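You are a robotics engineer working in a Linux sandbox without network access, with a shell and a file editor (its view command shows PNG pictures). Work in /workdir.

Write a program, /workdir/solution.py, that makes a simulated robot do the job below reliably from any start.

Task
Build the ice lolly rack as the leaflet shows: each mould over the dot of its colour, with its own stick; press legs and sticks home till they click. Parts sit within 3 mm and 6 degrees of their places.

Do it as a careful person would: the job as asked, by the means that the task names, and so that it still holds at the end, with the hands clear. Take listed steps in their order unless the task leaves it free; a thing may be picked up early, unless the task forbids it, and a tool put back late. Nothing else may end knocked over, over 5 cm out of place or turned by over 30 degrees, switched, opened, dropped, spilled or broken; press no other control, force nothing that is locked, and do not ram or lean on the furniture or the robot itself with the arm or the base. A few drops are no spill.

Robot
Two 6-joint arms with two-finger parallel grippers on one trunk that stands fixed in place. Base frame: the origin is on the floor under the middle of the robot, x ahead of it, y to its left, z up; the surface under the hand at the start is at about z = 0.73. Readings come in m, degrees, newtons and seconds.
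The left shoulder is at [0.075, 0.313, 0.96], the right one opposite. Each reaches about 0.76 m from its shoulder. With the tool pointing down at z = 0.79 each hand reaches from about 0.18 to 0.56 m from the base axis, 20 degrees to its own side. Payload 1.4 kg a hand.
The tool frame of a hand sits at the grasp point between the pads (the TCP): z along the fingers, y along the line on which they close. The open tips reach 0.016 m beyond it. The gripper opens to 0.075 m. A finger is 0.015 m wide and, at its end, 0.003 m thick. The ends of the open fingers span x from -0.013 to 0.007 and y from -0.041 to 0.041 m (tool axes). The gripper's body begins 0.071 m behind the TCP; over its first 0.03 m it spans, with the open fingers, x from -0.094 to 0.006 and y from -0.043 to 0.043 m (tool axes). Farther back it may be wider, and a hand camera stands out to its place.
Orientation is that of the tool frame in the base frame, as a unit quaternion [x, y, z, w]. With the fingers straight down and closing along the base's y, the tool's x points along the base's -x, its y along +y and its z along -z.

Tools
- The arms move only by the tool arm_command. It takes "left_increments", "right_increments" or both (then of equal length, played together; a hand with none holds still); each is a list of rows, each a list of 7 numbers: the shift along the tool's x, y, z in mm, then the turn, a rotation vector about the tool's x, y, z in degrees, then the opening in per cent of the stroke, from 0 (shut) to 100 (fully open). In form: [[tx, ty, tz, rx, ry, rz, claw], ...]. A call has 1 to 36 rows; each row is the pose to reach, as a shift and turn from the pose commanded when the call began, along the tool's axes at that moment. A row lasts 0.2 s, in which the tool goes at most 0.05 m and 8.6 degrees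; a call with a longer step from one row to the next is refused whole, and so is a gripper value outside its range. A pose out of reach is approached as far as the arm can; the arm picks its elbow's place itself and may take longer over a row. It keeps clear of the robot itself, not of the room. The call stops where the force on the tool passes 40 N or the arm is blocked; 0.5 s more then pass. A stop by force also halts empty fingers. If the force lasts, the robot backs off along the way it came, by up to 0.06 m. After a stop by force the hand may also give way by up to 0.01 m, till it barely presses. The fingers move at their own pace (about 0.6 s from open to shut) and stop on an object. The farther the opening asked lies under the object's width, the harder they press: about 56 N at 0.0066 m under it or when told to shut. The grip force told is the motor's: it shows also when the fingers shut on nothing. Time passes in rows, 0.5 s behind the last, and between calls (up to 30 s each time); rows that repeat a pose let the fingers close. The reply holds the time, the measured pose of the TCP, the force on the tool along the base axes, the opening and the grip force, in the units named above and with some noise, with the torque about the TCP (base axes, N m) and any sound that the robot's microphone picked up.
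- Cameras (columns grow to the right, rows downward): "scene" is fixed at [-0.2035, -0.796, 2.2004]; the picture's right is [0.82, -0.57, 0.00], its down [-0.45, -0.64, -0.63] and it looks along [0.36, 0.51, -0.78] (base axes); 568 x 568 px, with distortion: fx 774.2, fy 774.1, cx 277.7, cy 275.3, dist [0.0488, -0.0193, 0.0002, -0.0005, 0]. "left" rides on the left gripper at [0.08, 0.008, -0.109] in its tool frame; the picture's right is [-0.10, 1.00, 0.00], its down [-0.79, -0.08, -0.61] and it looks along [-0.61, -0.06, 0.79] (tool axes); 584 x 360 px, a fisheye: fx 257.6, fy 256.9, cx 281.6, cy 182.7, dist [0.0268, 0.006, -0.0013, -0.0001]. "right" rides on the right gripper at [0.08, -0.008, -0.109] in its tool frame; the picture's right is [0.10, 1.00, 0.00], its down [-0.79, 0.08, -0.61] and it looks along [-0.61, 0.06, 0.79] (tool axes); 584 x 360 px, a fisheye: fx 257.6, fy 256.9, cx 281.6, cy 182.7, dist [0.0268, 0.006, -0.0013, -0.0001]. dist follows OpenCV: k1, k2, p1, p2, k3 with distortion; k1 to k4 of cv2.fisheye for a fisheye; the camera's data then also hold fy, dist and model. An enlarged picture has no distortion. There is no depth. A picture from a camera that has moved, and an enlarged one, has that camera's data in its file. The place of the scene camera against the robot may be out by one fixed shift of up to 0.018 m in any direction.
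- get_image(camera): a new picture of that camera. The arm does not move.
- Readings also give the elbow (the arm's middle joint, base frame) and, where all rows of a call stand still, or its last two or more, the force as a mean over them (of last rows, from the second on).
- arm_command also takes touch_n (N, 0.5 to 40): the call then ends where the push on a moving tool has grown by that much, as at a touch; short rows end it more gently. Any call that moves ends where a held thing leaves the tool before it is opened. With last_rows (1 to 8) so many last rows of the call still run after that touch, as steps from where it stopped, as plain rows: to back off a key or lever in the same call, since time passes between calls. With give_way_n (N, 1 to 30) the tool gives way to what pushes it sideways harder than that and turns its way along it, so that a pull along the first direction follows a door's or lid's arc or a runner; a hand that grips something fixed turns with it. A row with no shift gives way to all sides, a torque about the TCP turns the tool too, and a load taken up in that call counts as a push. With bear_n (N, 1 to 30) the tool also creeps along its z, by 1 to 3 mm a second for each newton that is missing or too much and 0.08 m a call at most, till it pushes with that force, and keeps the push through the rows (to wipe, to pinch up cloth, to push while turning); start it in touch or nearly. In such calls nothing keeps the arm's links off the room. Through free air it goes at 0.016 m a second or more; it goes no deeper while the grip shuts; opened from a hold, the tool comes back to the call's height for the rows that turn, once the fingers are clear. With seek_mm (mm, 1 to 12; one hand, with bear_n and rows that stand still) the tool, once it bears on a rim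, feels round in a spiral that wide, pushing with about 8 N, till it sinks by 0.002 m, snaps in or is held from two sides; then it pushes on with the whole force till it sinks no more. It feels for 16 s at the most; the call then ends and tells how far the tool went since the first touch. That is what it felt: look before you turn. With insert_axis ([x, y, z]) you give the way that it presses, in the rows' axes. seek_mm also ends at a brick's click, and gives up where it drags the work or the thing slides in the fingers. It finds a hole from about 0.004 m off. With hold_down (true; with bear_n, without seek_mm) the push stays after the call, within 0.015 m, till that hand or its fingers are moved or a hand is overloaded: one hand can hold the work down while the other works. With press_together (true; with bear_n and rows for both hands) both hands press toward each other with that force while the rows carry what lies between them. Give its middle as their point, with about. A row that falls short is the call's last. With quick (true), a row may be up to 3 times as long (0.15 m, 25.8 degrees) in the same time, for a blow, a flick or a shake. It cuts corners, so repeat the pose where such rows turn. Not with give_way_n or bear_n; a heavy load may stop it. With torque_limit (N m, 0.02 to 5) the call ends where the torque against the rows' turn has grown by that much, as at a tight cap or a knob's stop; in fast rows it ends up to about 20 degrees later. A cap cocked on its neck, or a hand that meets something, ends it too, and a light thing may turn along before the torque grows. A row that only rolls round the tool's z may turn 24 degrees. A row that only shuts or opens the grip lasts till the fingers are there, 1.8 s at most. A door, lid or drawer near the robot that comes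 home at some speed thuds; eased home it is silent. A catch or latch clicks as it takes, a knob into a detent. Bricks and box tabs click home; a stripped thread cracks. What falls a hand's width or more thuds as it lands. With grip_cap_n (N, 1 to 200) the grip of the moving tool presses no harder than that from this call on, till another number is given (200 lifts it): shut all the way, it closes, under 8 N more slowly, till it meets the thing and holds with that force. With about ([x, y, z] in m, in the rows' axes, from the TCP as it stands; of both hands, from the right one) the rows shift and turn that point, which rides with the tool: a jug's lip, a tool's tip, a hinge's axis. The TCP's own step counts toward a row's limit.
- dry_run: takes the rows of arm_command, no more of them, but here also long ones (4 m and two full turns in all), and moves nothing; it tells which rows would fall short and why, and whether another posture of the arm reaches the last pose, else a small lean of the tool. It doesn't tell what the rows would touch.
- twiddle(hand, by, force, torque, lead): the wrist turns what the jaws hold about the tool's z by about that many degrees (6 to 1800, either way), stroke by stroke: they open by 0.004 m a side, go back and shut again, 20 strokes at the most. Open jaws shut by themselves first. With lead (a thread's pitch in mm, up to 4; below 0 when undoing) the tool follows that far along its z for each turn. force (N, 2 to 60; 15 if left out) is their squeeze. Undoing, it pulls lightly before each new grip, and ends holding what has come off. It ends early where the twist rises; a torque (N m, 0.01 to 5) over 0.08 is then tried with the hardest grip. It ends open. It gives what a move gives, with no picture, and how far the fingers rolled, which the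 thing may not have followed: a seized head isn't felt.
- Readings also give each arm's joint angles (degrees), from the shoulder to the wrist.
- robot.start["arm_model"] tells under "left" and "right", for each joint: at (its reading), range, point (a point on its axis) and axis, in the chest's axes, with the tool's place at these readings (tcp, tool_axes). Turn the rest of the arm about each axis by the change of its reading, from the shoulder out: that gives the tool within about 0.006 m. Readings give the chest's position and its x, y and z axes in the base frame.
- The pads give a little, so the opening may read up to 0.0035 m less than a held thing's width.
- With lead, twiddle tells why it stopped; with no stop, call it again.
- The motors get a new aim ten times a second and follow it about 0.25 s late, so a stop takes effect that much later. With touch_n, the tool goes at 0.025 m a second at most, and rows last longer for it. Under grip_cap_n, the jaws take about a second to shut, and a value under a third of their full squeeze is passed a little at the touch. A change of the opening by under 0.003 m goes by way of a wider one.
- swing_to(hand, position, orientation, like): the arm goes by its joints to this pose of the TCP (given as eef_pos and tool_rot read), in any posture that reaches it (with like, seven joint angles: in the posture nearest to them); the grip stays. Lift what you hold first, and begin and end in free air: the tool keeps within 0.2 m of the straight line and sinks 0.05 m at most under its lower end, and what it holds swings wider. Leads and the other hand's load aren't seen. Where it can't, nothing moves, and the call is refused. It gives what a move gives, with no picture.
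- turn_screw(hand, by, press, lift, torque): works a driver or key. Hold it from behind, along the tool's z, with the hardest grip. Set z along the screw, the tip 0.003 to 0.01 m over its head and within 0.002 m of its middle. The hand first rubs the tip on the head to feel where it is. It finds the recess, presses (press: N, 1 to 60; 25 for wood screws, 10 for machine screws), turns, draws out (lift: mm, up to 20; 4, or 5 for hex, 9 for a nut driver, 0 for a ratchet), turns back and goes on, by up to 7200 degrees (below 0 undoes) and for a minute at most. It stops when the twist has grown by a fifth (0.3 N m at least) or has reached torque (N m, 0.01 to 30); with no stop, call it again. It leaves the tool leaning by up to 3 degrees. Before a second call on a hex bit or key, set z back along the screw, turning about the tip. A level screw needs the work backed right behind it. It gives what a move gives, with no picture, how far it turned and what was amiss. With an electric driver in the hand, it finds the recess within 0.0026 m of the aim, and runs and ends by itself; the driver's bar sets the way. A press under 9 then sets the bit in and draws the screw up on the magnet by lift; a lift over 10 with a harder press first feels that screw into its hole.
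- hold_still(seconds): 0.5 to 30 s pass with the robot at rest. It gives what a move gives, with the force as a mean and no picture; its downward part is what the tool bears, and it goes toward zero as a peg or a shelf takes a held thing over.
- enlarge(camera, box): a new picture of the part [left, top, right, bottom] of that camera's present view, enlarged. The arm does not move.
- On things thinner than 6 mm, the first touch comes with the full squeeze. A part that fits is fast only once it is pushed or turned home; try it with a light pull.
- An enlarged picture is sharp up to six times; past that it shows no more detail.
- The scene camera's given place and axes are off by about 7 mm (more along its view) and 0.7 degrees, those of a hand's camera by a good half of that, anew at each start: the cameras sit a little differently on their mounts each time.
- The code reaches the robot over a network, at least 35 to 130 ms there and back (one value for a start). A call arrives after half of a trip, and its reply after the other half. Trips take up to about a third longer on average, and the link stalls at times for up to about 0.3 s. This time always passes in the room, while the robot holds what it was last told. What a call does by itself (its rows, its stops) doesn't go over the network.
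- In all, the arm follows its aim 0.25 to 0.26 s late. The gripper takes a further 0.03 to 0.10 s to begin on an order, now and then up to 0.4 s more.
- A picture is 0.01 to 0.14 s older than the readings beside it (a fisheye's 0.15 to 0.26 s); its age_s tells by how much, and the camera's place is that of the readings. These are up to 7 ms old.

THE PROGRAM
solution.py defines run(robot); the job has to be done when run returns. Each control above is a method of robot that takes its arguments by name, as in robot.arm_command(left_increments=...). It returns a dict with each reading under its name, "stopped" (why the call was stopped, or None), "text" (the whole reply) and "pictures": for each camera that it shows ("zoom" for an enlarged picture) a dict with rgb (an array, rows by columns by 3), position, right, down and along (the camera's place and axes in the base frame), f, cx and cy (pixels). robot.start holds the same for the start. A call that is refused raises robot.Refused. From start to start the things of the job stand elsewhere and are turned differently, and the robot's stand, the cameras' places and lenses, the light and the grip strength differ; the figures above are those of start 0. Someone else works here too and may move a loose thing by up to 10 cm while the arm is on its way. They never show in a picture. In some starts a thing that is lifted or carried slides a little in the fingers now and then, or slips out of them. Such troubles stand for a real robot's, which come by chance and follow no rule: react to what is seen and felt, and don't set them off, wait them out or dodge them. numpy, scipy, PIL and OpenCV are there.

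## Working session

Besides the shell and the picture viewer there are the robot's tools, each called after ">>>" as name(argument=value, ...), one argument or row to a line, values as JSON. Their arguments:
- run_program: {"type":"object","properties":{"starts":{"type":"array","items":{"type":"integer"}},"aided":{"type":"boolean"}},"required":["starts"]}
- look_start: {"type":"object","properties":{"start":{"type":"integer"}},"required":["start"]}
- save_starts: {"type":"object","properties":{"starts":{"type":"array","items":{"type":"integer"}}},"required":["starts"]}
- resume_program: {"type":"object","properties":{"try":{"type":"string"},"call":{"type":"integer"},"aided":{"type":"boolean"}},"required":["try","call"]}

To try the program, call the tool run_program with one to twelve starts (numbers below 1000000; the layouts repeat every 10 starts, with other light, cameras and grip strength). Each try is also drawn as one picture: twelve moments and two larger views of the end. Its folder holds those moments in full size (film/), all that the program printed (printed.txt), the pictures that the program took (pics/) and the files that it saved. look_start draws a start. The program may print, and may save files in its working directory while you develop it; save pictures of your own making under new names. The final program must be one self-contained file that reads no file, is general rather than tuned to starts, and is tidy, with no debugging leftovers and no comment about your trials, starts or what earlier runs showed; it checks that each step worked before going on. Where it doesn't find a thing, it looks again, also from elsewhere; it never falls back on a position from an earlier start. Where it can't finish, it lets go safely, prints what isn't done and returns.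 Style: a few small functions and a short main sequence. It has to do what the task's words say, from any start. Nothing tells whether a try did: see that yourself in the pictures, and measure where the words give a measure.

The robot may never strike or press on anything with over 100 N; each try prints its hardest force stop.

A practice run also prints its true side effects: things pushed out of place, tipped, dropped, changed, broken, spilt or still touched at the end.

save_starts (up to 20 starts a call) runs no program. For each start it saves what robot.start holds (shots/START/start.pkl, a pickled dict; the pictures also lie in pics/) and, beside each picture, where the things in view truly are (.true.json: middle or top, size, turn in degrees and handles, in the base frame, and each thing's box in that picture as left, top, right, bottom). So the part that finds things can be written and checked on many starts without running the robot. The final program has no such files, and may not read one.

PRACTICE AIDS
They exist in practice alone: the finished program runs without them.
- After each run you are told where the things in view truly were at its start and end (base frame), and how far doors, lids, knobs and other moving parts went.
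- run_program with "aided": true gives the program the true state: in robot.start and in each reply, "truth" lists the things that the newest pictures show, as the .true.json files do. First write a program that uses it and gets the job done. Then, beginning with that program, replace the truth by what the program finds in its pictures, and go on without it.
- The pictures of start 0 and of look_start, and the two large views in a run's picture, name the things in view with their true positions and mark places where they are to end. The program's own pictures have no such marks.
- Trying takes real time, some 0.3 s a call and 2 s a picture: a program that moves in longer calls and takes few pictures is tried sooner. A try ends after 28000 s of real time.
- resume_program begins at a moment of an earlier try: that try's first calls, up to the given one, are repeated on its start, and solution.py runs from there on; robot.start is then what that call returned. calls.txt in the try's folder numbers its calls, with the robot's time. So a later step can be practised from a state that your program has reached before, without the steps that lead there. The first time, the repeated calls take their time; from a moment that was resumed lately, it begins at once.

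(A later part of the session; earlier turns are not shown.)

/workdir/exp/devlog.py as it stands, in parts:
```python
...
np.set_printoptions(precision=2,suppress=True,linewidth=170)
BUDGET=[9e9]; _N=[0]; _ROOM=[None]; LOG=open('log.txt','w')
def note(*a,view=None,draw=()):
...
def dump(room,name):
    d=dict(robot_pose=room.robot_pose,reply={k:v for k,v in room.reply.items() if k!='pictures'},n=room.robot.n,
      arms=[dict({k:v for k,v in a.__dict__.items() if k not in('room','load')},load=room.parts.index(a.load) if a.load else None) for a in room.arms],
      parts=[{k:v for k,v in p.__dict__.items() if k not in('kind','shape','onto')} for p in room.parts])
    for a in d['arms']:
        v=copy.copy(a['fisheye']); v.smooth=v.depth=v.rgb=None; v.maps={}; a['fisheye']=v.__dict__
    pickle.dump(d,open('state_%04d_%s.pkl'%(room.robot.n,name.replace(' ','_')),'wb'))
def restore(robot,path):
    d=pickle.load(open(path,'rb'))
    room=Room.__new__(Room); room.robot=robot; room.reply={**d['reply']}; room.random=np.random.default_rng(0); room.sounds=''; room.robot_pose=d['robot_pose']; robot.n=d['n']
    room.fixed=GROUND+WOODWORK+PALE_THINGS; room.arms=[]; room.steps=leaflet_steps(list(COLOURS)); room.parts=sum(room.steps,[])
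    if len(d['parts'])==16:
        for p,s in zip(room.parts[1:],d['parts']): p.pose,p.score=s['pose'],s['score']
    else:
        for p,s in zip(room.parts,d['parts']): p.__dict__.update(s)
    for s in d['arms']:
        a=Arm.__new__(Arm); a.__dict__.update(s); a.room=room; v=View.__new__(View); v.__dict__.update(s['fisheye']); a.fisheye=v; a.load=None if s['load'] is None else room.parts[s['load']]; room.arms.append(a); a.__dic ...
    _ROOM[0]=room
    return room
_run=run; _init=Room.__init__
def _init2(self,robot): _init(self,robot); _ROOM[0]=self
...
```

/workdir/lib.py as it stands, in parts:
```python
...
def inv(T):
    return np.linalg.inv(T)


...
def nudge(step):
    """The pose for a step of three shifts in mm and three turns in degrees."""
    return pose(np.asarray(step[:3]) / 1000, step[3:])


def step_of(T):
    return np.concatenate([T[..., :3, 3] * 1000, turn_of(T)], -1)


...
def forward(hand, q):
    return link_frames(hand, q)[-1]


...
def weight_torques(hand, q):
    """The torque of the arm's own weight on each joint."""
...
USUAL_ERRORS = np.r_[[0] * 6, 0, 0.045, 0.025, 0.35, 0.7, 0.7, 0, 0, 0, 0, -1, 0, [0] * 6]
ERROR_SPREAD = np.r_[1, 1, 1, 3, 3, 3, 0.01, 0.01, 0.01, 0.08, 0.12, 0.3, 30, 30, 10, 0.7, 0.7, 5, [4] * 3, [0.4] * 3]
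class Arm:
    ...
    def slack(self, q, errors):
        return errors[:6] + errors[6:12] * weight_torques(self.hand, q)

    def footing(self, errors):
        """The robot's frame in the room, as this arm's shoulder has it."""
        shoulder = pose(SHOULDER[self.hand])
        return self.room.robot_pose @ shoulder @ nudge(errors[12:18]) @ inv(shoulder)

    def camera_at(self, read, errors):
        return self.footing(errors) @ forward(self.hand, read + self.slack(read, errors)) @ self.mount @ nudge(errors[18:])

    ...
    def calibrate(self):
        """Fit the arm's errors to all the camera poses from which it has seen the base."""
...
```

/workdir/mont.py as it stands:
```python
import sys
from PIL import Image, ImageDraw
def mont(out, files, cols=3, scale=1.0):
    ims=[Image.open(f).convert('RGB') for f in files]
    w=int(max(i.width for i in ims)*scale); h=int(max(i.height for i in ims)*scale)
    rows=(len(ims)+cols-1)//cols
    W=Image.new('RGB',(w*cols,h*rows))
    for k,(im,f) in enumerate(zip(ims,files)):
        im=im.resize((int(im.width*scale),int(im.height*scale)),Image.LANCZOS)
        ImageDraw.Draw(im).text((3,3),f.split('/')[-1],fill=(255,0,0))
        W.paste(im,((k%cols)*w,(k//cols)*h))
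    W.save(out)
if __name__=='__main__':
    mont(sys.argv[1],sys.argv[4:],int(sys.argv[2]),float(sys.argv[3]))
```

```bash
cd /workdir && cut -d' ' -f1,5- runs/019_start20/log.txt | cut -c1-140 | head -230
```

```text
#145 [('base', 1.0), ('pan', 0.69), ('leg', 0.79), ('leg', 0.54), ('plate', 0.87), ('red mould', 0.85), ('orange mould', 0.86), ('yellow mou
#145 ===== pan 0 
#151 inspect 0.9416 [001]
#151 try left 1.656 [  1.     0.    -4.66  24.7  130.09   5.65  -1.5 ] 
#157 pre-grasp 0.7816 [-2.55 -0.25 -1.64  1.01  3.78 -0.34] [002]
#160 gripped [-0.09 -1.46 -0.28  0.04  0.29 -0.26] 0.0551 0.0565 
#161 STOPPED left stopped in row 9 (left hand): the held thing left the tool; the commanded pose is now the measured one 0.0003 
#161 TROUBLE the pan has left the hand 
#161 ===== pan 1 
#169 inspect 0.3658 [003]
#169 inspect wider 0.02 0.9817 [004]
#169 try left 1.493 [  1.     0.    -8.57  26.66 161.13  -9.98  -2.91] 
#176 pre-grasp 0.7986 [-0.88 -0.78 -0.43 -0.52 -0.74 -0.05] [005]
#179 gripped [ 0.86  0.25  0.25 -0.09  0.17 -0.04] 0.0552 0.0565 
#180 own left 0.2098 pass None 
#188 watch 0.7288 [ 4.   -4.63 -3.44  1.63 -0.2  -1.06] 0.0552 [006]
#188 watch 0.7288 [ 4.   -4.63 -3.44  1.63 -0.2  -1.06] 0.0552 [007]
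#188 onto 0.8458 [-1.36  0.39  1.62 -0.02  0.   -0.09] [008]
#188 onto 0.8458 [-1.36  0.39  1.62 -0.02  0.   -0.09] [009]
#189    over [-5.22 -2.42 18.42] [-1.01  5.37  0.11] [-1.8, 0.1, -1.2]  
#190    low [-3.05 -3.84 12.65] [-1.37  4.85  0.04] [-2.2, -0.1, -0.6]  
#191    feel [0. 0.] [-2.   -3.33 11.66] [-1.46  5.16  0.01] [5.8, -3.8, 4.1]  
#192    feel [0.7 0.7] [-0.66 -1.63 10.86] [-1.38  4.95 -0.15] [-1.2, -0.9, 3.8]  
#193    feel [1.4 1.4] [-0.17 -0.61 10.46] [-1.23  4.93  0.09] [-4.2, -1.0, 3.2]  
#194    feel [2. 2.] [ 0.05  0.07 10.53] [-1.31  4.99  0.3 ] [-3.3, -1.7, 3.2]  
#195    feel [ 2.  -1.5] [-0.3  -1.69 10.79] [-1.47  4.77  0.28] [-2.1, 0.9, 2.7]  
#196    feel [2.5 2.5] [ 0.46 -0.34 10.59] [-1.45  4.87  0.46] [-5.5, -1.3, 3.5]  
#197    relaxed [ 0.02 -1.26 10.8 ] [-1.41  4.93  0.28] [-0.2, 0.8, -0.1]  
#205 watch 0.7057 [ 0.65  0.55 -0.22 -0.27 -1.48 -0.01] 0.0552 [010]
#205 watch 0.7057 [ 0.65  0.55 -0.22 -0.27 -1.48 -0.01] 0.0552 [011]
#205 onto 0.8844 [ 2.43 -1.2  -1.12 -0.02 -0.01 -0.3 ] [012]
#205 onto 0.8844 [ 2.43 -1.2  -1.12 -0.02 -0.01 -0.3 ] [013]
#206    over [ 0.26  4.5  16.72] [ 1.57 -4.13 -0.19] [2.4, -0.2, -1.8]  
#207    low [ 4.67  1.88 14.67] [ 0.93 -5.17 -0.11] [0.5, 1.2, -0.1]  
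#208    feel [-0. -0.] [ 4.45  0.19 12.11] [ 1.38 -5.79  0.17] [0.7, 0.1, 1.5]  
#209    feel [-0.7 -0.7] [ 4.86 -0.19 12.14] [ 1.29 -5.98  0.07] [2.0, 0.9, 3.3]  
#210    feel [-1.4 -1.4] [ 4.46 -0.84 12.25] [ 1.33 -6.06  0.02] [0.6, 1.2, 3.1]  
#211    feel [-2. -2.] [ 2.   -3.92 12.29] [ 1.11 -5.92 -0.19] [2.5, 0.8, 3.2]  
#212    feel [-2.   1.5] [ 1.54 -1.15 12.16] [ 1.24 -5.2   0.01] [1.1, -0.8, 3.5]  
#213    feel [-2.5 -2.5] [ 1.43 -4.31 12.32] [ 1.13 -5.58 -0.29] [0.7, 1.5, 2.5]  
#214    relaxed [-0.32 -4.23 11.88] [ 1.23 -5.33 -0.21] [-0.1, -0.4, -0.6]  
#222 watch 0.775 [-1.6   2.66 -0.7   6.87 -1.16 -2.23] 0.0551 [014]
#222 watch 0.775 [-1.6   2.66 -0.7   6.87 -1.16 -2.23] 0.0551 [015]
#222 onto 0.8888 [-2.19  1.19  0.95 -0.    0.01  0.43] [016]
#222 onto 0.8888 [-2.19  1.19  0.95 -0.    0.01  0.43] [017]
#223    over [-0.39  4.82 15.21] [ 1.82 -3.86  0.16] [2.6, -0.3, -1.5]  
#224    low [ 2.15  3.32 12.38] [ 1.44 -4.57  0.26] [-0.3, 0.1, 1.4]  
#225    feel [-0. -0.] [ 1.66  2.18 12.67] [ 1.68 -5.07  0.11] [-0.7, 0.9, 3.5]  
#226    feel [-0.7 -0.7] [ 1.58  1.25 12.59] [ 1.74 -5.27  0.1 ] [-0.5, 1.6, 2.6]  
#227    feel [-1.4 -1.4] [ 0.9  -0.11 12.56] [ 1.69 -5.41 -0.18] [0.9, 1.2, 4.2]  
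#228    feel [-2. -2.] [-5.44 -5.15  4.39] [ 0.45 -3.79 -0.37] [1.5, 1.9, 0.5]  
#229    upright [-5.37 -3.08  2.78] [ 0.53 -0.42 -0.1 ] [-1.3, 1.8, -0.3]  
#230    press 3 [-4.84 -2.53  2.85] [ 0.34 -0.3  -0.04] [2.8, -2.7, 2.5]  
#231    press 5 [-5.05 -2.45  2.58] [ 0.34 -0.05  0.02] [1.5, -0.8, 3.9]  
#232    relaxed [-5.34 -3.09  2.79] [ 0.28 -0.02 -0.13] [6.4, -4.3, -1.9]  
#236 sits pan 0.88 [-0.1   0.14 -0.17  0.37  0.78  0.31] [018]
#236 ===== leg 0 
#245 inspect 0.9337 [019]
#245 try left 0.3688 [  1.     0.    -1.45  28.36 186.65   0.85  -4.54] 
#250 pre-grasp 0.9098 [ 1.08  0.3  -2.47  0.55  0.36 -0.86] [020]
#253 gripped [-1.29 -0.32 -0.37 -0.11 -0.26 -0.11] 0.0551 0.0565 
#254 own left 0.005818 pass None 
#263 watch 0.6746 [-3.87  1.24 -2.86 -0.06  9.63  1.95] 0.0551 [021]
#263 watch 0.6746 [-3.87  1.24 -2.86 -0.06  9.63  1.95] 0.0551 [022]
#263 onto 0.7267 [ 0.47 -1.89  0.37  0.    0.   -0.21] [023]
#263 onto 0.7267 [ 0.47 -1.89  0.37  0.    0.   -0.21] [024]
#264    over [-3.74 -3.36 20.46] [-7.84  4.9  -0.04] [-1.0, -0.1, 0.5]  
#265    low [-2.81 -3.78 12.05] [-7.89  4.72 -0.18] [1.0, -0.1, 1.4]  
#266    feel [0. 0.] [-2.19 -2.89 12.05] [-8.1   4.84 -0.13] [-1.4, -0.5, 4.9]  
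#267    feel [0.7 0.7] [-0.4  -1.21 11.83] [-8.01  5.05 -0.32] [-1.4, -0.9, 3.6]  
#268    feel [1.4 1.4] [ 1.92  2.27 11.18] [-7.36  4.51 -0.17] [-1.6, -1.2, 4.3]  
#269    feel [2. 2.] [ 1.38  3.1  11.14] [-7.26  4.56 -0.35] [-2.7, -0.9, 3.2]  
#270    feel [ 2.  -1.5] [ 1.06  0.54 11.29] [-7.33  4.56 -0.23] [-3.6, 1.3, 3.3]  
#271    feel [2.5 2.5] [ 0.99  6.84 10.64] [-6.64  4.68 -0.04] [-5.8, -0.6, 3.2]  
#272    relaxed [0.18 4.76 9.46] [-7.01  4.9  -0.02] [0.0, 0.1, -0.1]  
#281 watch 0.7261 [-1.34 -4.04 -1.83 -3.11 -2.51  6.44] 0.0551 [025]
#281 watch 0.7261 [-1.34 -4.04 -1.83 -3.11 -2.51  6.44] 0.0551 [026]
#281 onto 0.798 [0.04 1.23 0.53 0.   0.01 0.67] [027]
#281 onto 0.798 [0.04 1.23 0.53 0.   0.01 0.67] [028]
#282    over [ 2.57 -2.79 19.38] [-7.57 -4.59 -0.28] [1.0, -0.9, 0.4]  
#283    low [ 3.39 -2.89 12.78] [-7.65 -4.93 -0.3 ] [-1.8, -0.1, 1.8]  
#284    feel [-0.  0.] [ 3.73 -2.33 13.14] [-8.11 -5.9  -0.26] [2.3, -0.6, 4.1]  
#285    feel [-0.7  0.7] [ 0.73  0.61 12.01] [-7.73 -5.38 -0.14] [-0.8, -0.8, 3.8]  
#286    feel [-1.4  1.4] [ 0.21  1.11 11.85] [-7.57 -5.23 -0.36] [-2.4, 0.8, 4.6]  
#287    feel [-2.  2.] [ 0.03  1.19 12.1 ] [-7.75 -5.23 -0.39] [0.2, -1.0, 4.1]  
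#288    feel [-2.  -1.5] [-0.42 -1.36 12.03] [-7.88 -5.02 -0.75] [-0.8, 2.3, 3.6]  
#289    feel [-2.5  2.5] [-0.13  0.92 11.83] [-7.71 -5.16 -0.5 ] [3.3, -2.6, 3.9]  
#290    relaxed [ 1.01  0.23 11.84] [-7.77 -5.51 -0.81] [0.2, 0.2, -0.5]  
#298 watch 0.9325 [ 6.    0.93  1.22  1.42 -4.69 -3.6 ] 0.0553 [029]
#298 watch 0.9325 [ 6.    0.93  1.22  1.42 -4.69 -3.6 ] 0.0553 [030]
#298 onto 0.8608 [-1.    1.43 -0.68 -0.01  0.   -0.44] [031]
#298 onto 0.8608 [-1.    1.43 -0.68 -0.01  0.   -0.44] [032]
#299    over [-3.27 -3.93 20.98] [-7.97  4.71 -0.15] [-1.8, -0.7, 0.1]  
#300    low [-1.9  -4.09 14.39] [-7.96  4.62 -0.12] [1.3, -0.2, 2.0]  
#301    feel [0. 0.] [-0.24 -2.36 14.41] [-8.04  4.47 -0.03] [-1.9, -0.4, 4.1]  
#302    feel [0.7 0.7] [0.81 1.29 7.85] [-7.73  4.8   0.12] [-3.3, -0.4, 2.1]  
#303    upright [0.2  0.19 4.34] [-0.39  0.41 -0.49] [1.8, 0.7, -0.1]  
#304    press 4 [ 0.43 -0.42  3.67] [-0.27  0.05 -0.22] [0.3, -1.0, 2.6]  
#305    press 8 [ 0.66 -0.24  3.47] [-0.01 -0.05 -0.17] [-1.2, -0.5, 7.7] heard: snap 
#306    relaxed [1.04 1.62 4.17] [ 0.72 -0.36 -0.16] [3.2, -0.1, 0.1] heard: snapheard: pop 
#310 sits leg 0.8111 [ 1.13 -0.26  2.17 -0.06  0.11  0.07] [033]
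#310 ===== leg 0 
#319 inspect 0.6897 [034]
#319 inspect wider 0.02 0.6897 [035]
#319 try left 2.411 [ 0.    1.   -6.   50.   12.57  0.    0.  ] 
#324 pre-grasp 0.7467 [-1.02  0.02  0.9  -1.06 -0.39 -1.18] [036]
#329 gripped [-0.02  0.11  0.1  -0.15 -0.04  0.29] 0.0069 0.0085 
#330 own left 83.01 pass (np.float64(2.065483923283619), np.float64(0.0565), array([  0.  ,   1.74,  44.05, 125.12, 125.12,  -4.63]), array(
#340 watch 0.5803 [ 0.93 -0.8  12.21 -0.27 -0.01  0.5 ] 0.0068 [037]
#340 watch 0.5803 [ 0.93 -0.8  12.21 -0.27 -0.01  0.5 ] 0.0068 [038]
#340 own left 85.6 pass (np.float64(2.0305371018520457), np.float64(0.0565), array([   0.  ,    0.1 ,   41.05, -124.65,  124.65,    5.6 ]), 
#348 watch 0.7458 [ 0.76  0.78 -1.56 -0.1  -1.95 -0.3 ] 0.0068 [039]
#348 watch 0.7458 [ 0.76  0.78 -1.56 -0.1  -1.95 -0.3 ] 0.0068 [040]
#352 pre-grasp 0.5479 [-0.41  1.   -0.86 -0.7  -0.56  0.16] [041]
#355 gripped [-0.73  0.32  0.28  0.06 -0.2   0.03] 0.0547 0.0565 
#357 own right 0.007053 pass None 
#366 watch 0.5464 [ 2.75 -1.42  1.97 -0.14  0.15 -0.03] 0.0549 [042]
#366 watch 0.5464 [ 2.75 -1.42  1.97 -0.14  0.15 -0.03] 0.0549 [043]
#366 onto 0.8532 [-0.82 -2.56 -2.66  0.02 -0.   -0.32] [044]
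#366 onto 0.8532 [-0.82 -2.56 -2.66  0.02 -0.   -0.32] [045]
#367    over [ 1.51  1.99 15.28] [ 7.42 -4.7   0.2 ] [-0.5, -1.2, 0.0]  
#368    low [ 1.66  2.17 13.97] [ 7.47 -4.86  0.24] [0.7, 1.2, 3.1]  
#369    feel [-0. -0.] [ 1.59  2.27 13.48] [ 8.25 -5.56  0.16] [0.3, -0.4, 6.1]  
#370    feel [-0.7 -0.7] [ 1.32  2.2  13.65] [ 8.39 -5.3   0.03] [0.4, 1.2, 4.9]  
#371    feel [-1.4 -1.4] [-6.52 -2.    6.94] [ 7.65 -3.91  0.02] [0.6, 1.0, 2.7]  
#372    upright [-8.19 -1.02  2.56] [0.65 0.56 0.33] [-1.7, -1.7, -0.4]  
#373    press 4 [-7.87 -0.53  2.37] [ 0.15 -0.07  0.18] [-0.2, -0.3, 3.2]  
#374    press 8 [-7.96 -0.38  1.77] [0.02 0.11 0.09] [5.0, 3.1, 7.5]  
#375    press 12 [-8.03 -0.49  1.01] [-0.    0.16  0.1 ] [0.2, 0.0, 11.5]  
#376    press 17 [-7.7  -0.43  0.37] [-0.15 -0.06  0.07] [1.5, 1.0, 18.2]  
#377    press 23 [-7.56 -0.64 -0.2 ] [-0.15 -0.11  0.02] [1.3, 1.5, 22.0]  
#378    press 30 [-9.11 -2.15 -2.52] [-0.56  0.35  0.08] [1.0, 0.4, 28.7]  
#379    relaxed [-7.35 -1.57  2.44] [-0.28 -0.01 -0.02] [-2.9, -1.9, 1.2]  
#388 watch 0.6641 [-3.9   2.38 -2.54 -0.71 -0.98  1.51] 0.0549 [046]
#388 watch 0.6641 [-3.9   2.38 -2.54 -0.71 -0.98  1.51] 0.0549 [047]
#388 onto 0.8755 [-1.74  2.18  2.14 -0.    0.01  0.18] [048]
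#388 onto 0.8755 [-1.74  2.18  2.14 -0.    0.01  0.18] [049]
#389    over [-4.86  2.39 17.6 ] [ 7.62  5.14 -0.04] [3.2, 1.9, -0.9]  
#390    low [-5.19  2.72 14.58] [7.78 5.14 0.02] [0.8, -0.2, 1.9]  
#391    feel [ 0. -0.] [-4.31  1.52 14.19] [ 7.94  5.66 -0.16] [-2.4, -0.6, 4.6]  
#392    feel [ 0.7 -0.7] [-0.38 -0.1   7.59] [ 7.92  5.26 -0.35] [-0.2, 1.7, 2.7]  
#393    upright [-1.38  1.05  2.88] [ 0.5   0.61 -0.08] [-2.1, -1.1, 0.4]  
#394    press 4 [-1.56  1.83  2.77] [ 0.36  0.39 -0.03] [1.1, 0.1, 5.6]  
#395    press 8 [-1.93  2.03  2.01] [0.15 0.2  0.05] [-4.0, -2.9, 7.9]  
#396    press 12 [-1.67  1.35  1.6 ] [0.11 0.08 0.06] [0.0, 0.5, 10.9]  
#397    press 17 [-1.81  2.48  1.56] [ 0.13 -0.08  0.13] [1.4, 0.4, 15.8]  
#398    press 23 [-1.13  1.07  0.43] [-0.1  -0.04  0.05] [0.2, 0.1, 22.4]  
#399    press 30 [-3.58 -0.44 -3.06] [-0.58  0.5   0.23] [-0.6, -0.1, 29.1]  
#400    relaxed [-1.61  1.16  3.07] [-0.16  0.06  0.31] [-1.7, -0.5, 2.1]  
#408 watch 0.7157 [-1.03  1.55 -0.14 -0.14 -0.46  0.  ] 0.0549 [050]
#408 watch 0.7157 [-1.03  1.55 -0.14 -0.14 -0.46  0.  ] 0.0549 [051]
#408 onto 0.887 [ 0.32 -1.13 -0.9   0.01  0.   -0.08] [052]
#408 onto 0.887 [ 0.32 -1.13 -0.9   0.01  0.   -0.08] [053]
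#409    over [ 2.82 -4.64 19.48] [-7.77 -4.71 -0.29] [-2.2, -3.4, -0.8]  
#410    low [ 4.44 -3.6  15.38] [-7.6  -5.07 -0.21] [-0.3, 0.0, 2.6]  
#411    feel [-0.  0.] [ 4.27 -2.83 15.03] [-8.31 -5.71 -0.11] [1.5, 0.5, 6.4]  
#412    feel [-0.7  0.7] [ 3.99 -2.42 15.1 ] [-8.18 -5.99 -0.06] [2.5, 0.8, 5.2]  
#413    feel [-1.4  1.4] [-5.69  4.53  7.72] [-6.86 -4.06 -0.06] [-0.6, -2.8, 3.1]  
#414    upright [-5.52  2.57  4.26] [-0.54  0.17 -0.08] [2.2, 2.0, 1.0]  
#415    press 4 [-5.38  2.72  3.7 ] [-0.11 -0.33 -0.  ] [1.6, 0.8, 3.9]  
#416    press 8 [-5.43  2.89  3.17] [-0.06  0.01 -0.13] [-0.6, -1.1, 7.7]  
#417    press 12 [-5.5   3.18  2.98] [0.04 0.01 0.03] [3.5, 3.2, 10.9]  
#418    press 17 [-5.76  3.62  2.3 ] [0.03 0.19 0.18] [0.1, 0.2, 17.0]  
#419    press 23 [-6.09  3.86  1.74] [-0.02  0.11  0.18] [0.2, -0.6, 20.9]  
#420    press 30 [-8.31  3.15 -0.8 ] [-0.16  0.27  0.03] [0.4, 0.6, 28.7]  
#421    relaxed [-6.19  2.87  3.95] [-0.06 -0.05 -0.11] [0.9, 2.1, 3.1]  
#429 watch 0.6418 [ 2.84 -2.63  1.71  0.7   1.25 -0.85] 0.0549 [054]
#429 watch 0.6418 [ 2.84 -2.63  1.71  0.7   1.25 -0.85] 0.0549 [055]
#429 onto 0.8926 [ 1.33 -1.08 -0.98  0.01 -0.   -0.08] [056]
#429 onto 0.8926 [ 1.33 -1.08 -0.98  0.01 -0.   -0.08] [057]
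#430    over [-3.86 -4.97 17.97] [-7.92  5.08  0.19] [-6.1, -6.1, 0.4]  
#431    low [-2.55 -3.87 15.32] [-7.77  4.81  0.03] [0.5, -0.3, 1.9]  
#432    feel [0. 0.] [-1.57 -2.61 14.66] [-8.21  5.25 -0.16] [-3.5, -2.3, 4.5]  
#433    feel [0.7 0.7] [3.98 1.47 5.1 ] [-7.49  4.61 -0.06] [-3.2, -3.4, 1.1]  
#434    upright [ 4.81 -0.12  3.35] [-0.31 -0.08  0.08] [5.3, 5.4, 1.7]  
#435    press 4 [ 4.83 -0.28  2.78] [-0.09 -0.17  0.07] [-3.0, -1.4, 4.2]  
#436    press 8 [4.32 0.24 2.31] [-0.03  0.17  0.14] [-0.4, -0.6, 8.4]  
#437    press 12 [4.33 0.74 1.9 ] [0.19 0.13 0.15] [0.7, 0.7, 12.2]  
#438    press 17 [4.46 0.92 1.38] [0.12 0.1  0.15] [0.7, 1.1, 16.8]  
#439    press 23 [4.2  1.14 0.76] [0.01 0.1  0.19] [1.1, -0.5, 22.3]  
#440    press 30 [ 1.63  0.97 -2.2 ] [-0.14  0.25  0.33] [1.4, 1.6, 29.2]  
#441    relaxed [ 4.56 -0.21  3.22] [ 0.09 -0.31 -0.03] [7.8, 5.2, 1.1]  
#442 TROUBLE the leg does not go into its place 
#442 ===== leg 1 
#442 own right 0.004148 pass None 
#449 watch 0.513 [ 4.08 -4.29  0.83 -1.47 -2.47  3.18] 0.0549 [058]
#449 watch 0.513 [ 4.08 -4.29  0.83 -1.47 -2.47  3.18] 0.0549 [059]
#449 onto 0.8378 [ 0.49 -0.53 -0.23  0.01  0.   -0.1 ] [060]
#449 onto 0.8378 [ 0.49 -0.53 -0.23  0.01  0.   -0.1 ] [061]
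#450    over [ 2.67  0.79 17.7 ] [ 7.54 -4.51 -0.41] [1.8, 1.4, 0.8]  
#451    low [ 2.91  0.94 10.77] [ 7.55 -4.72 -0.21] [-3.3, -2.4, 0.8]  
#452    feel [-0. -0.] [ 3.38  0.78 10.37] [ 8.35 -5.71 -0.44] [2.0, 0.6, 3.5]  
#453    feel [-0.7 -0.7] [ 3.13  0.8  10.27] [ 8.38 -5.6  -0.45] [1.3, 2.1, 2.8]  
#454    feel [-1.4 -1.4] [ 2.56 -0.49 10.03] [ 8.24 -5.51 -0.56] [2.3, 2.2, 3.7]  
#455    feel [-2. -2.] [ 1.67 -0.16  9.61] [ 8.31 -5.35 -0.43] [3.1, 3.1, 4.8]  
#456    feel [-2.   1.5] [ 2.5   2.01 10.59] [ 8.25 -5.83 -0.44] [2.2, -0.5, 3.6]  
#457    feel [-2.5 -2.5] [ 0.5  -0.36  8.64] [ 8.37 -5.01 -0.83] [3.3, 3.4, 2.3]  
#458    upright [-0.8  -0.7   6.33] [ 0.93  0.46 -0.74] [-7.4, -4.9, 0.5]  
#459    press 4 [-1.56  0.84  4.69] [ 0.58  0.43 -0.58] [0.5, 0.9, 2.3]  
#460    press 8 [-1.94  0.97  1.91] [ 0.6   0.36 -0.81] [-1.0, -1.7, 6.3]  
#461    press 12 [-2.45  1.15  1.19] [ 0.54  0.46 -0.81] [-0.6, -0.5, 10.7]  
#462    press 17 [-2.11  1.16  0.61] [ 0.57  0.22 -0.81] [-0.9, -1.1, 15.3]  
#463    press 23 [-1.87  1.43  0.39] [ 0.66  0.12 -0.81] [1.0, 0.4, 22.8]  
#464    press 30 [-4.05  0.24 -1.88] [ 0.44  0.66 -0.74] [1.0, 0.0, 28.1]  
#465    relaxed [-2.03 -0.46  2.54] [ 0.57  0.36 -1.24] [1.2, 0.3, 1.9]  
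#473 watch 0.6786 [-6.62  4.77 -4.73 -0.22  0.27 -1.49] 0.0549 [062]
#473 watch 0.6786 [-6.62  4.77 -4.73 -0.22  0.27 -1.49] 0.0549 [063]
#473 onto 0.9068 [-0.22  1.25  0.61 -0.01 -0.01 -0.08] [064]
#473 onto 0.9068 [-0.22  1.25  0.61 -0.01 -0.01 -0.08] [065]
#474    over [-3.48  2.24 20.59] [ 7.39  4.7  -0.2 ] [-6.3, -3.0, -0.2]  
#475    low [-1.8   3.56 13.7 ] [ 7.73  4.41 -0.23] [2.1, 0.9, 0.3]  
#476    feel [ 0. -0.] [-1.11  2.92 12.01] [ 8.3   4.6  -0.29] [-0.3, 0.2, 3.0]  
#477    feel [ 0.7 -0.7] [-0.63  2.78 11.44] [ 8.3   4.85 -0.55] [-1.0, 1.7, 1.7]  
#478    feel [ 1.4 -1.4] [-0.91  2.71 10.88] [ 8.39  4.98 -0.66] [-0.1, 3.2, 2.8]  
#479    feel [ 2. -2.] [-0.58  3.24 10.93] [ 8.54  4.98 -0.56] [-3.1, 1.5, 2.6]  
#480    feel [2.  1.5] [-0.68  3.44 10.47] [ 8.74  5.13 -0.78] [-4.1, -2.8, 2.8]  
#481    feel [ 2.5 -2.5] [ 0.22  3.22 10.06] [ 8.96  4.92 -0.78] [-0.5, 3.9, 2.7]  
Traceback last):
 line 1755, in run
 try: _run(Logged(robot))
      ~~~~^^^^^^^^^^^^^^^
 line 1693, in run
 build(room, take_stock(room))
 ~~~~~^^^^^^^^^^^^^^^^^^^^^^^^
 line 1766, in build
 if part.kind.name!='plate' or all(p.done for p in steps[2]): dev_step(room,part)
                                                              ~~~~~~~~^^^^^^^^^^^
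 line 1761, in dev_step
 try: bring(room,part)
      ~~~~~^^^^^^^^^^^
```

```bash
cd /workdir && python3 mont.py v/m.png 4 0.62 runs/019_start20/n0{02,05,06,07,08,09,14,15,21,22,25,26,29,30,34,36}.jpg; python3 -c "
from PIL import Image; print(Image.open('/workdir/v/m.png').size, Image.open('/workdir/runs/019_start20/n006.jpg').size)"
```

```text
(1448, 1448) (584, 584)
```

View /workdir/v/m.png

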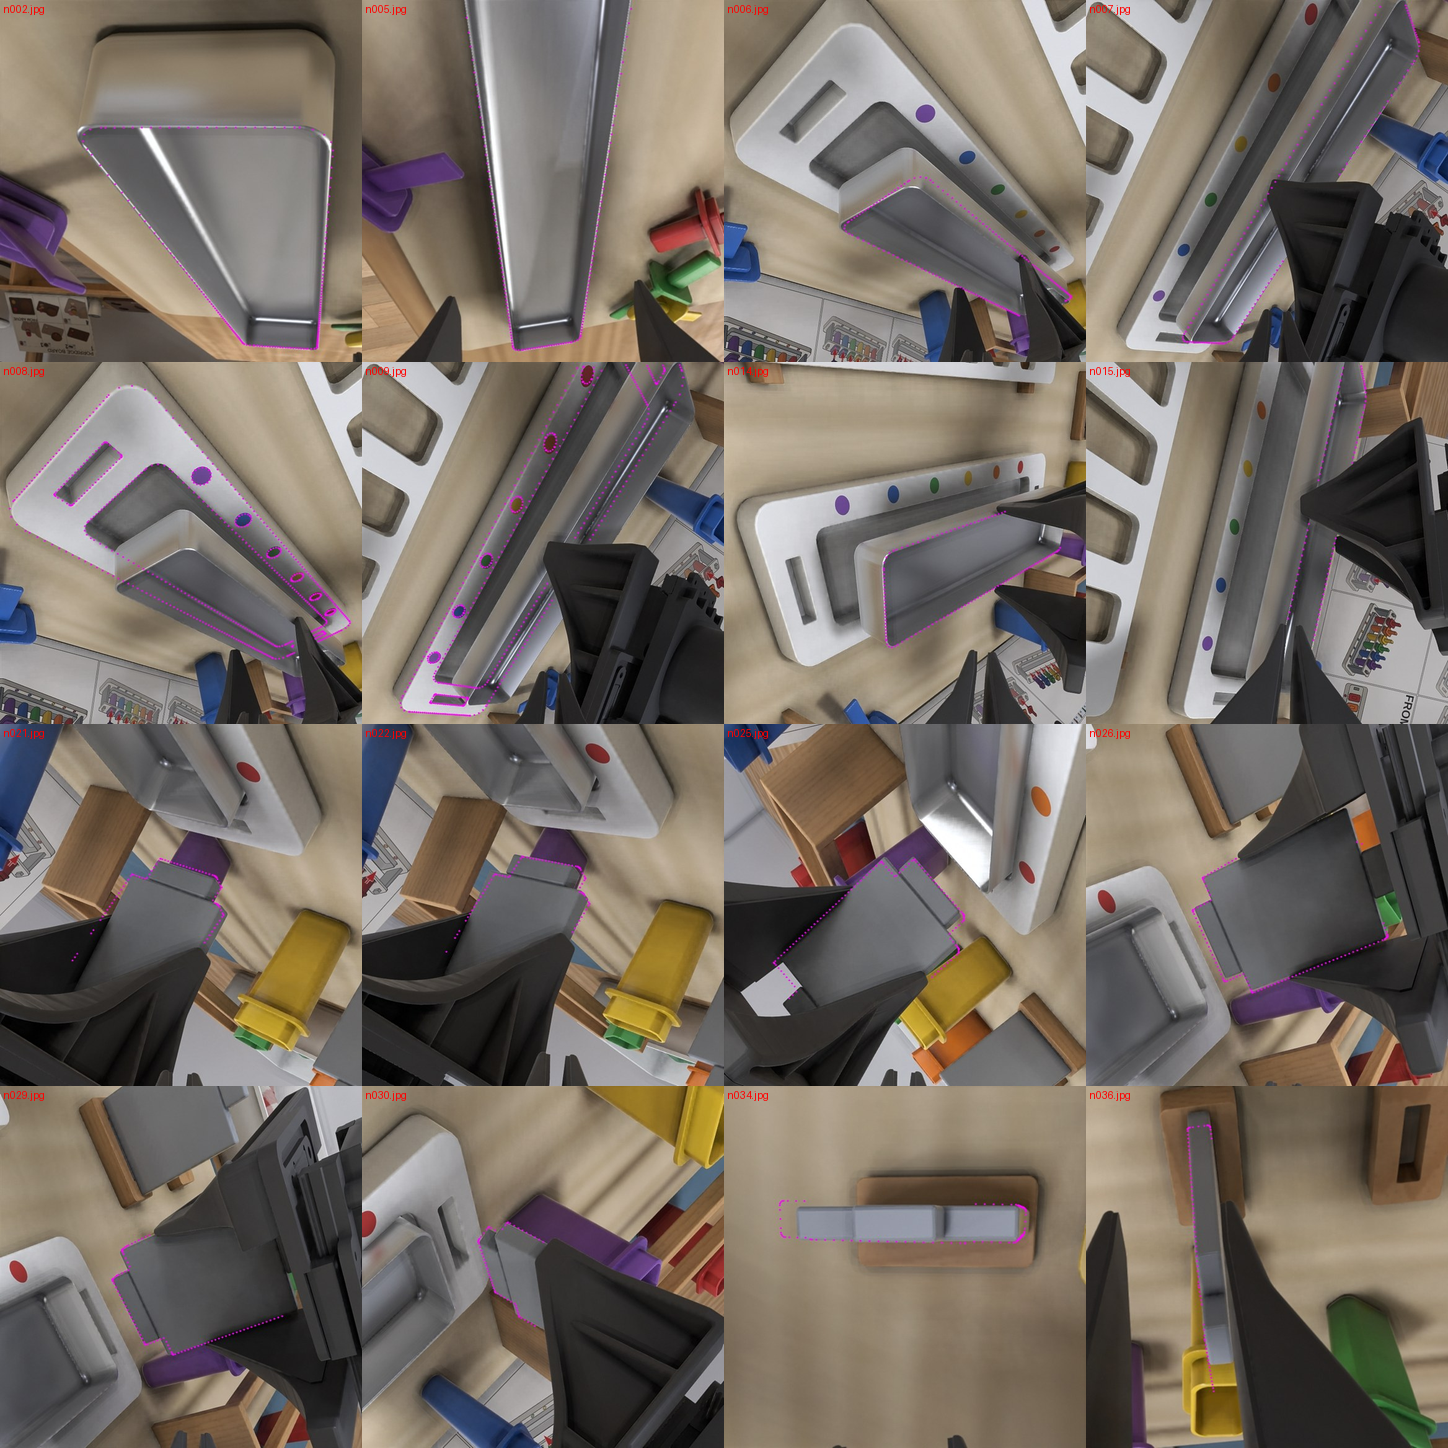

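```bash
cd /workdir && cat > dev2.py <<'EOF'
from dev import *
import lib, io, re, time
exec(open('/workdir/exp/devlog.py').read().split("def restore")[0].replace("LOG=open('log.txt','w')","LOG=sys.stdout"))
exec("def restore"+open('/workdir/exp/devlog.py').read().split("def restore")[1].split("_run=run")[0])
class R0:
    Refused=RuntimeError; n=0; t0=0
def state(run,pat,k=0):
    f=sorted(glob.glob(f'/workdir/runs/{run}/state_*{pat}*.pkl'))[k]; return restore(R0(),f)
EOF
cat > t25.py <<'EOF'
from dev2 import *
for s in (20,22,23,24,25,26,27,29):
    room=state(f'019_start{s}','surveyed')
    for a in room.arms:
        S=list(a.sightings); e0=a.errors.copy(); ins=[];loo=[]
        for k,(read,seen,w) in enumerate(S):
            ins.append(step_of(a.camera_at(read,e0)@inv(seen)))
            a.sightings=S[:k]+S[k+1:]; a.errors=e0; a.calibrate(); loo.append(step_of(a.camera_at(read,a.errors)@inv(seen)))
        print(s,a.hand,'in',np.sqrt((np.array(ins)**2).mean(0)),'loo',np.sqrt((np.array(loo)**2).mean(0)),'max',np.abs(loo).max(0)[:3],'give',e0[6:12])
EOF
OMP_NUM_THREADS=1 python3 t25.py; ls runs/019_start20/pics | head -8; head -c 1500 runs/019_start20/truth.jsonl; cat runs/019_start20/pics/$(ls runs/019_start20/pics | grep json | tail -1)
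```

```text
20 left in [0.33 0.6  0.23 0.07 0.08 0.09] loo [0.49 0.9  0.32 0.09 0.09 0.11] max [0.95 2.01 0.72] give [-0.    0.05  0.03  0.4   0.62  0.76]
20 right in [0.82 0.63 0.29 0.05 0.09 0.11] loo [1.24 0.86 0.39 0.06 0.08 0.13] max [2.56 1.42 0.71] give [-0.    0.03  0.03  0.3   0.86  0.73]
22 left in [0.56 0.75 0.21 0.04 0.07 0.1 ] loo [0.76 0.91 0.36 0.06 0.11 0.12] max [1.37 2.15 0.85] give [-0.    0.04  0.02  0.35  0.7   0.74]
22 right in [0.32 0.43 0.19 0.07 0.09 0.06] loo [0.55 0.6  0.29 0.11 0.12 0.08] max [1.4  0.94 0.52] give [0.   0.04 0.03 0.37 0.59 0.66]
23 left in [0.48 0.68 0.15 0.09 0.08 0.1 ] loo [0.7  0.87 0.22 0.13 0.09 0.12] max [1.54 1.79 0.45] give [0.   0.05 0.02 0.3  0.65 0.84]
23 right in [0.74 0.68 0.28 0.08 0.09 0.12] loo [1.17 0.99 0.51 0.11 0.13 0.14] max [1.64 1.97 1.02] give [-0.    0.04  0.02  0.37  0.73  0.77]
24 left in [0.45 0.5  0.23 0.05 0.11 0.1 ] loo [0.69 0.76 0.42 0.09 0.11 0.12] max [1.06 1.21 0.89] give [-0.    0.05  0.03  0.28  0.7   0.76]
24 right in [0.87 0.87 0.45 0.11 0.16 0.11] loo [1.33 1.27 0.77 0.13 0.17 0.13] max [2.62 2.17 1.22] give [-0.    0.05  0.02  0.38  0.63  0.62]
25 left in [0.55 0.57 0.24 0.09 0.12 0.09] loo [0.83 0.81 0.37 0.11 0.13 0.11] max [1.97 1.47 0.84] give [0.   0.04 0.03 0.36 0.72 0.72]
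25 right in [0.59 0.8  0.23 0.08 0.15 0.1 ] loo [0.82 1.09 0.34 0.1  0.17 0.12] max [1.42 1.84 0.65] give [0.   0.05 0.02 0.28 0.74 0.6 ]
26 left in [0.54 0.64 0.21 0.07 0.16 0.12] loo [0.85 0.95 0.32 0.08 0.17 0.14] max [1.38 1.72 0.59] give [0.   0.04 0.02 0.27 0.78 0.78]
26 right in [0.5  0.46 0.28 0.08 0.12 0.08] loo [0.73 0.62 0.4  0.1  0.14 0.1 ] max [1.44 1.16 0.65] give [-0.    0.05  0.03  0.34  0.71  0.84]
27 left in [0.46 0.5  0.22 0.06 0.09 0.11] loo [0.69 0.69 0.36 0.1  0.1  0.14] max [1.29 1.25 0.71] give [-0.    0.04  0.03  0.37  0.73  0.63]
27 right in [0.25 0.34 0.24 0.05 0.08 0.07] loo [0.35 0.42 0.31 0.09 0.09 0.09] max [0.55 0.92 0.75] give [0.   0.05 0.03 0.36 0.62 0.8 ]
29 left in [0.52 0.5  0.17 0.05 0.08 0.09] loo [0.71 0.69 0.25 0.07 0.08 0.11] max [1.43 1.19 0.48] give [0.   0.05 0.02 0.34 0.66 0.76]
29 right in [0.52 0.69 0.28 0.1  0.19 0.11] loo [0.87 0.97 0.44 0.12 0.21 0.13] max [1.67 2.07 0.94] give [0.   0.04 0.02 0.42 0.73 0.65]
000_left.json
000_left.png
000_right.json
000_right.png
000_scene.json
000_scene.png
006_left.json
006_left.png
[5, [{"name": "drip pan", "centre": [0.37, -0.21, 0.752], "size": [0.24, 0.056, 0.023], "yaw": -90.0, "tilt": 0, "foot_top_z": [0.741, 0.764]}, {"name": "rack plate", "centre": [0.33, 0.09, 0.756], "size": [0.298, 0.056, 0.006], "yaw": -90.0, "tilt": 0, "foot_top_z": [0.753, 0.759]}, {"name": "lolly mould", "centre": [0.63, 0.425, 0.77], "size": [0.03, 0.048, 0.08], "yaw": 12.0, "tilt": 0, "foot_top_z": [0.73, 0.81]}, {"name": "lolly mould", "centre": [0.45, 0.513, 0.781], "size": [0.03, 0.048, 0.08], "yaw": 88.0, "tilt": 0, "foot_top_z": [0.741, 0.821]}, {"name": "lolly mould", "centre": [0.443, 0.341, 0.781], "size": [0.03, 0.048, 0.08], "yaw": -97.0, "tilt": 0, "foot_top_z": [0.741, 0.821]}, {"name": "lolly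 mould", "centre": [0.49, 0.411, 0.781], "size": [0.03, 0.048, 0.08], "yaw": -44.0, "tilt": 0, "foot_top_z": [0.741, 0.821]}, {"name": "lolly mould", "centre": [0.563, 0.191, 0.781], "size": [0.03, 0.048, 0.08], "yaw": 98.0, "tilt": 0, "foot_top_z": [0.741, 0.821]}, {"name": "lolly mould", "centre": [0.502, 0.282, 0.781], "size": [0.03, 0.048, 0.08], "yaw": 176.0, "tilt": 0, "foot_top_z": [0.741, 0.821]}, {"name": "rack leg", "centre": [0.375, 0.425, 0.791], "size": [0.008, 0.056, 0.096], "yaw": -90.0, "tilt": 0, "foot_top_z": [0.743, 0.839]}, {"name": "rack leg", "centre": [0.375, 0.345, 0.791], "size": [0.008, 0.056, 0.096], "yaw": -90.0, "tilt": 0, "foot_top_z": [0.743, 0.839]}, {"name": "lolly stick", "centre": [0.471, -0.215, 0.758], "size": [0.028, 0.046, 0.096], "{"position": [0.2672, 0.109, 0.9391], "right": [0.5946, 0.0406, 0.803], "down": [-0.6623, -0.5416, 0.5178], "along": [0.4558, -0.8397, -0.2951], "f": 863.9, "cx": 278.2, "cy": 624.9, "age_s": 0.163}
```

```bash
cd /workdir && cat > t26.py <<'EOF'
from dev2 import *
D=[]
for s in (20,22,23,24,25,26,27,29):
    room=state(f'019_start{s}','surveyed')
    for a in room.arms:
        read,seen,w=(np.array(c) for c in zip(*a.sightings)); e=a.errors
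        f=lambda x,dq=0:(w@step_of(a.footing(x)@forward(a.hand,read+a.slack(read,x)+dq)@a.mount@nudge(x[18:])@inv(seen))[...,None])[...,0]
        r0=f(e); J=np.stack([(f(e+1e-3*ERROR_SPREAD*v)-r0)/1e-3 for v in np.eye(24)],-1); Jq=np.stack([(f(e,1e-3*v)-r0)/1e-3 for v in np.eye(6)],-1)
        D.append(dict(read=read,r0=r0,J=J,Jq=Jq,x0=(e-USUAL_ERRORS)/ERROR_SPREAD,tau=weight_torques(a.hand,read),w=w,name=(s,a.hand)))
pickle.dump(D,open('v/cal.pkl','wb'))
def test(feats,name,spread=0.0):
    rows=[];rhs=[];n=len(D);F=len(feats)
    A=np.zeros((0,24*n+F));b=[]
    for i,d in enumerate(D):
        M=np.zeros((66+24,24*n+F)); M[:66,24*i:24*i+24]=d['J'].reshape(66,24); M[66:,24*i:24*i+24]=np.eye(24)
        for k,(j,fn) in enumerate(feats): M[:66,24*n+k]=(d['Jq'][...,j]*fn(d,j)[:,None]).ravel()
        A=np.vstack([A,M]); b=np.r_[b,-d['r0'].ravel(),-d['x0']]
    x=np.linalg.lstsq(A,b,rcond=None)[0]; r=A@x-b
    sd=np.sqrt(np.diag(np.linalg.pinv(A.T@A))[24*n:])
    print(name,'chi2 %.0f'%(r@r),'coef',x[24*n:].round(3)*100,'+-',sd*100)
test([],'none')
dirn=lambda d,j:np.sign(np.diff(d['read'][:,j],prepend=d['read'][0,j]))
test([(j,dirn) for j in range(6)],'dir')
for t0 in (.01,.05,.2): test([(j,lambda d,j:np.tanh(d['tau'][:,j]/t0)) for j in range(1,6)],'sign%g'%t0)
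test([(j,dirn) for j in range(6)]+[(j,lambda d,j:np.tanh(d['tau'][:,j]/.05)) for j in range(1,6)],'both')
for k in (1,2,3):
  test([(j,lambda d,j:np.sin(k*np.radians(d['read'][:,j]))) for j in range(6)]+[(j,lambda d,j:np.cos(k*np.radians(d['read'][:,j]))) for j in range(6)],'harm%d'%k)
print(np.percentile(np.vstack([d['tau'] for d in D]),[5,25,50,75,95],axis=0))
EOF
OMP_NUM_THREADS=1 python3 t26.py
```

```text
none chi2 1753 coef [] +- []
dir chi2 980 coef [-9.7 -1.6 -0.1  0.  -0.9 -1.4] +- [0.45 0.71 0.81 0.8  0.63 0.65]
sign0.01 chi2 1544 coef [28.2 21.6 10.3  9.2  2.2] +- [25.89 25.54  1.32  0.75  0.78]
sign0.05 chi2 1532 coef [30.1 22.5 12.4 10.6  4.9] +- [25.89 25.54  1.49  0.84  1.64]
sign0.2 chi2 1605 coef [40.8 19.4 14.1 17.7 19.8] +- [25.97 25.55  1.98  1.66  5.88]
both chi2 830 coef [-9.4 -1.3  0.4  0.7 -0.9 -2.  38.5 -4.  11.   8.4 -2.3] +- [ 0.46  0.71  0.81  0.8   0.63  0.68 25.94 25.63  1.51  0.85  1.73]
harm1 chi2 1686 coef [-13.6  10.3 -26.3  39.2  -6.9  -0.4  -3.4  41.4 -14.6  11.6 -25.8   3. ] +- [ 2.93  7.95  9.6  15.41  5.6   0.82  3.48 13.41  7.82 10.86  6.86  1.27]
harm2 chi2 1599 coef [-16.    5.1 -11.    7.   -7.2   2.7  -1.5   8.3   7.4 -11.9  -5.5   1.7] +- [1.89 3.85 2.67 4.55 2.6  0.97 1.19 3.84 3.1  3.42 1.86 0.87]
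harm3 chi2 1604 coef [-5.2  2.   3.3 -2.5 -7.8  3.2 -0.6  3.5  5.1 -3.7 -2.1 -1.1] +- [1.09 2.24 1.57 1.76 1.84 0.89 0.89 1.92 1.25 2.18 0.97 0.9 ]
[[ 0.    4.25  5.27  0.07 -0.39 -0.04]
 [ 0.    6.99  5.4   0.27 -0.19 -0.02]
 [ 0.    9.06  5.65  0.49 -0.06  0.  ]
 [ 0.   10.46  5.88  0.76  0.21  0.02]
 [ 0.   11.77  6.11  1.06  0.38  0.04]]
```

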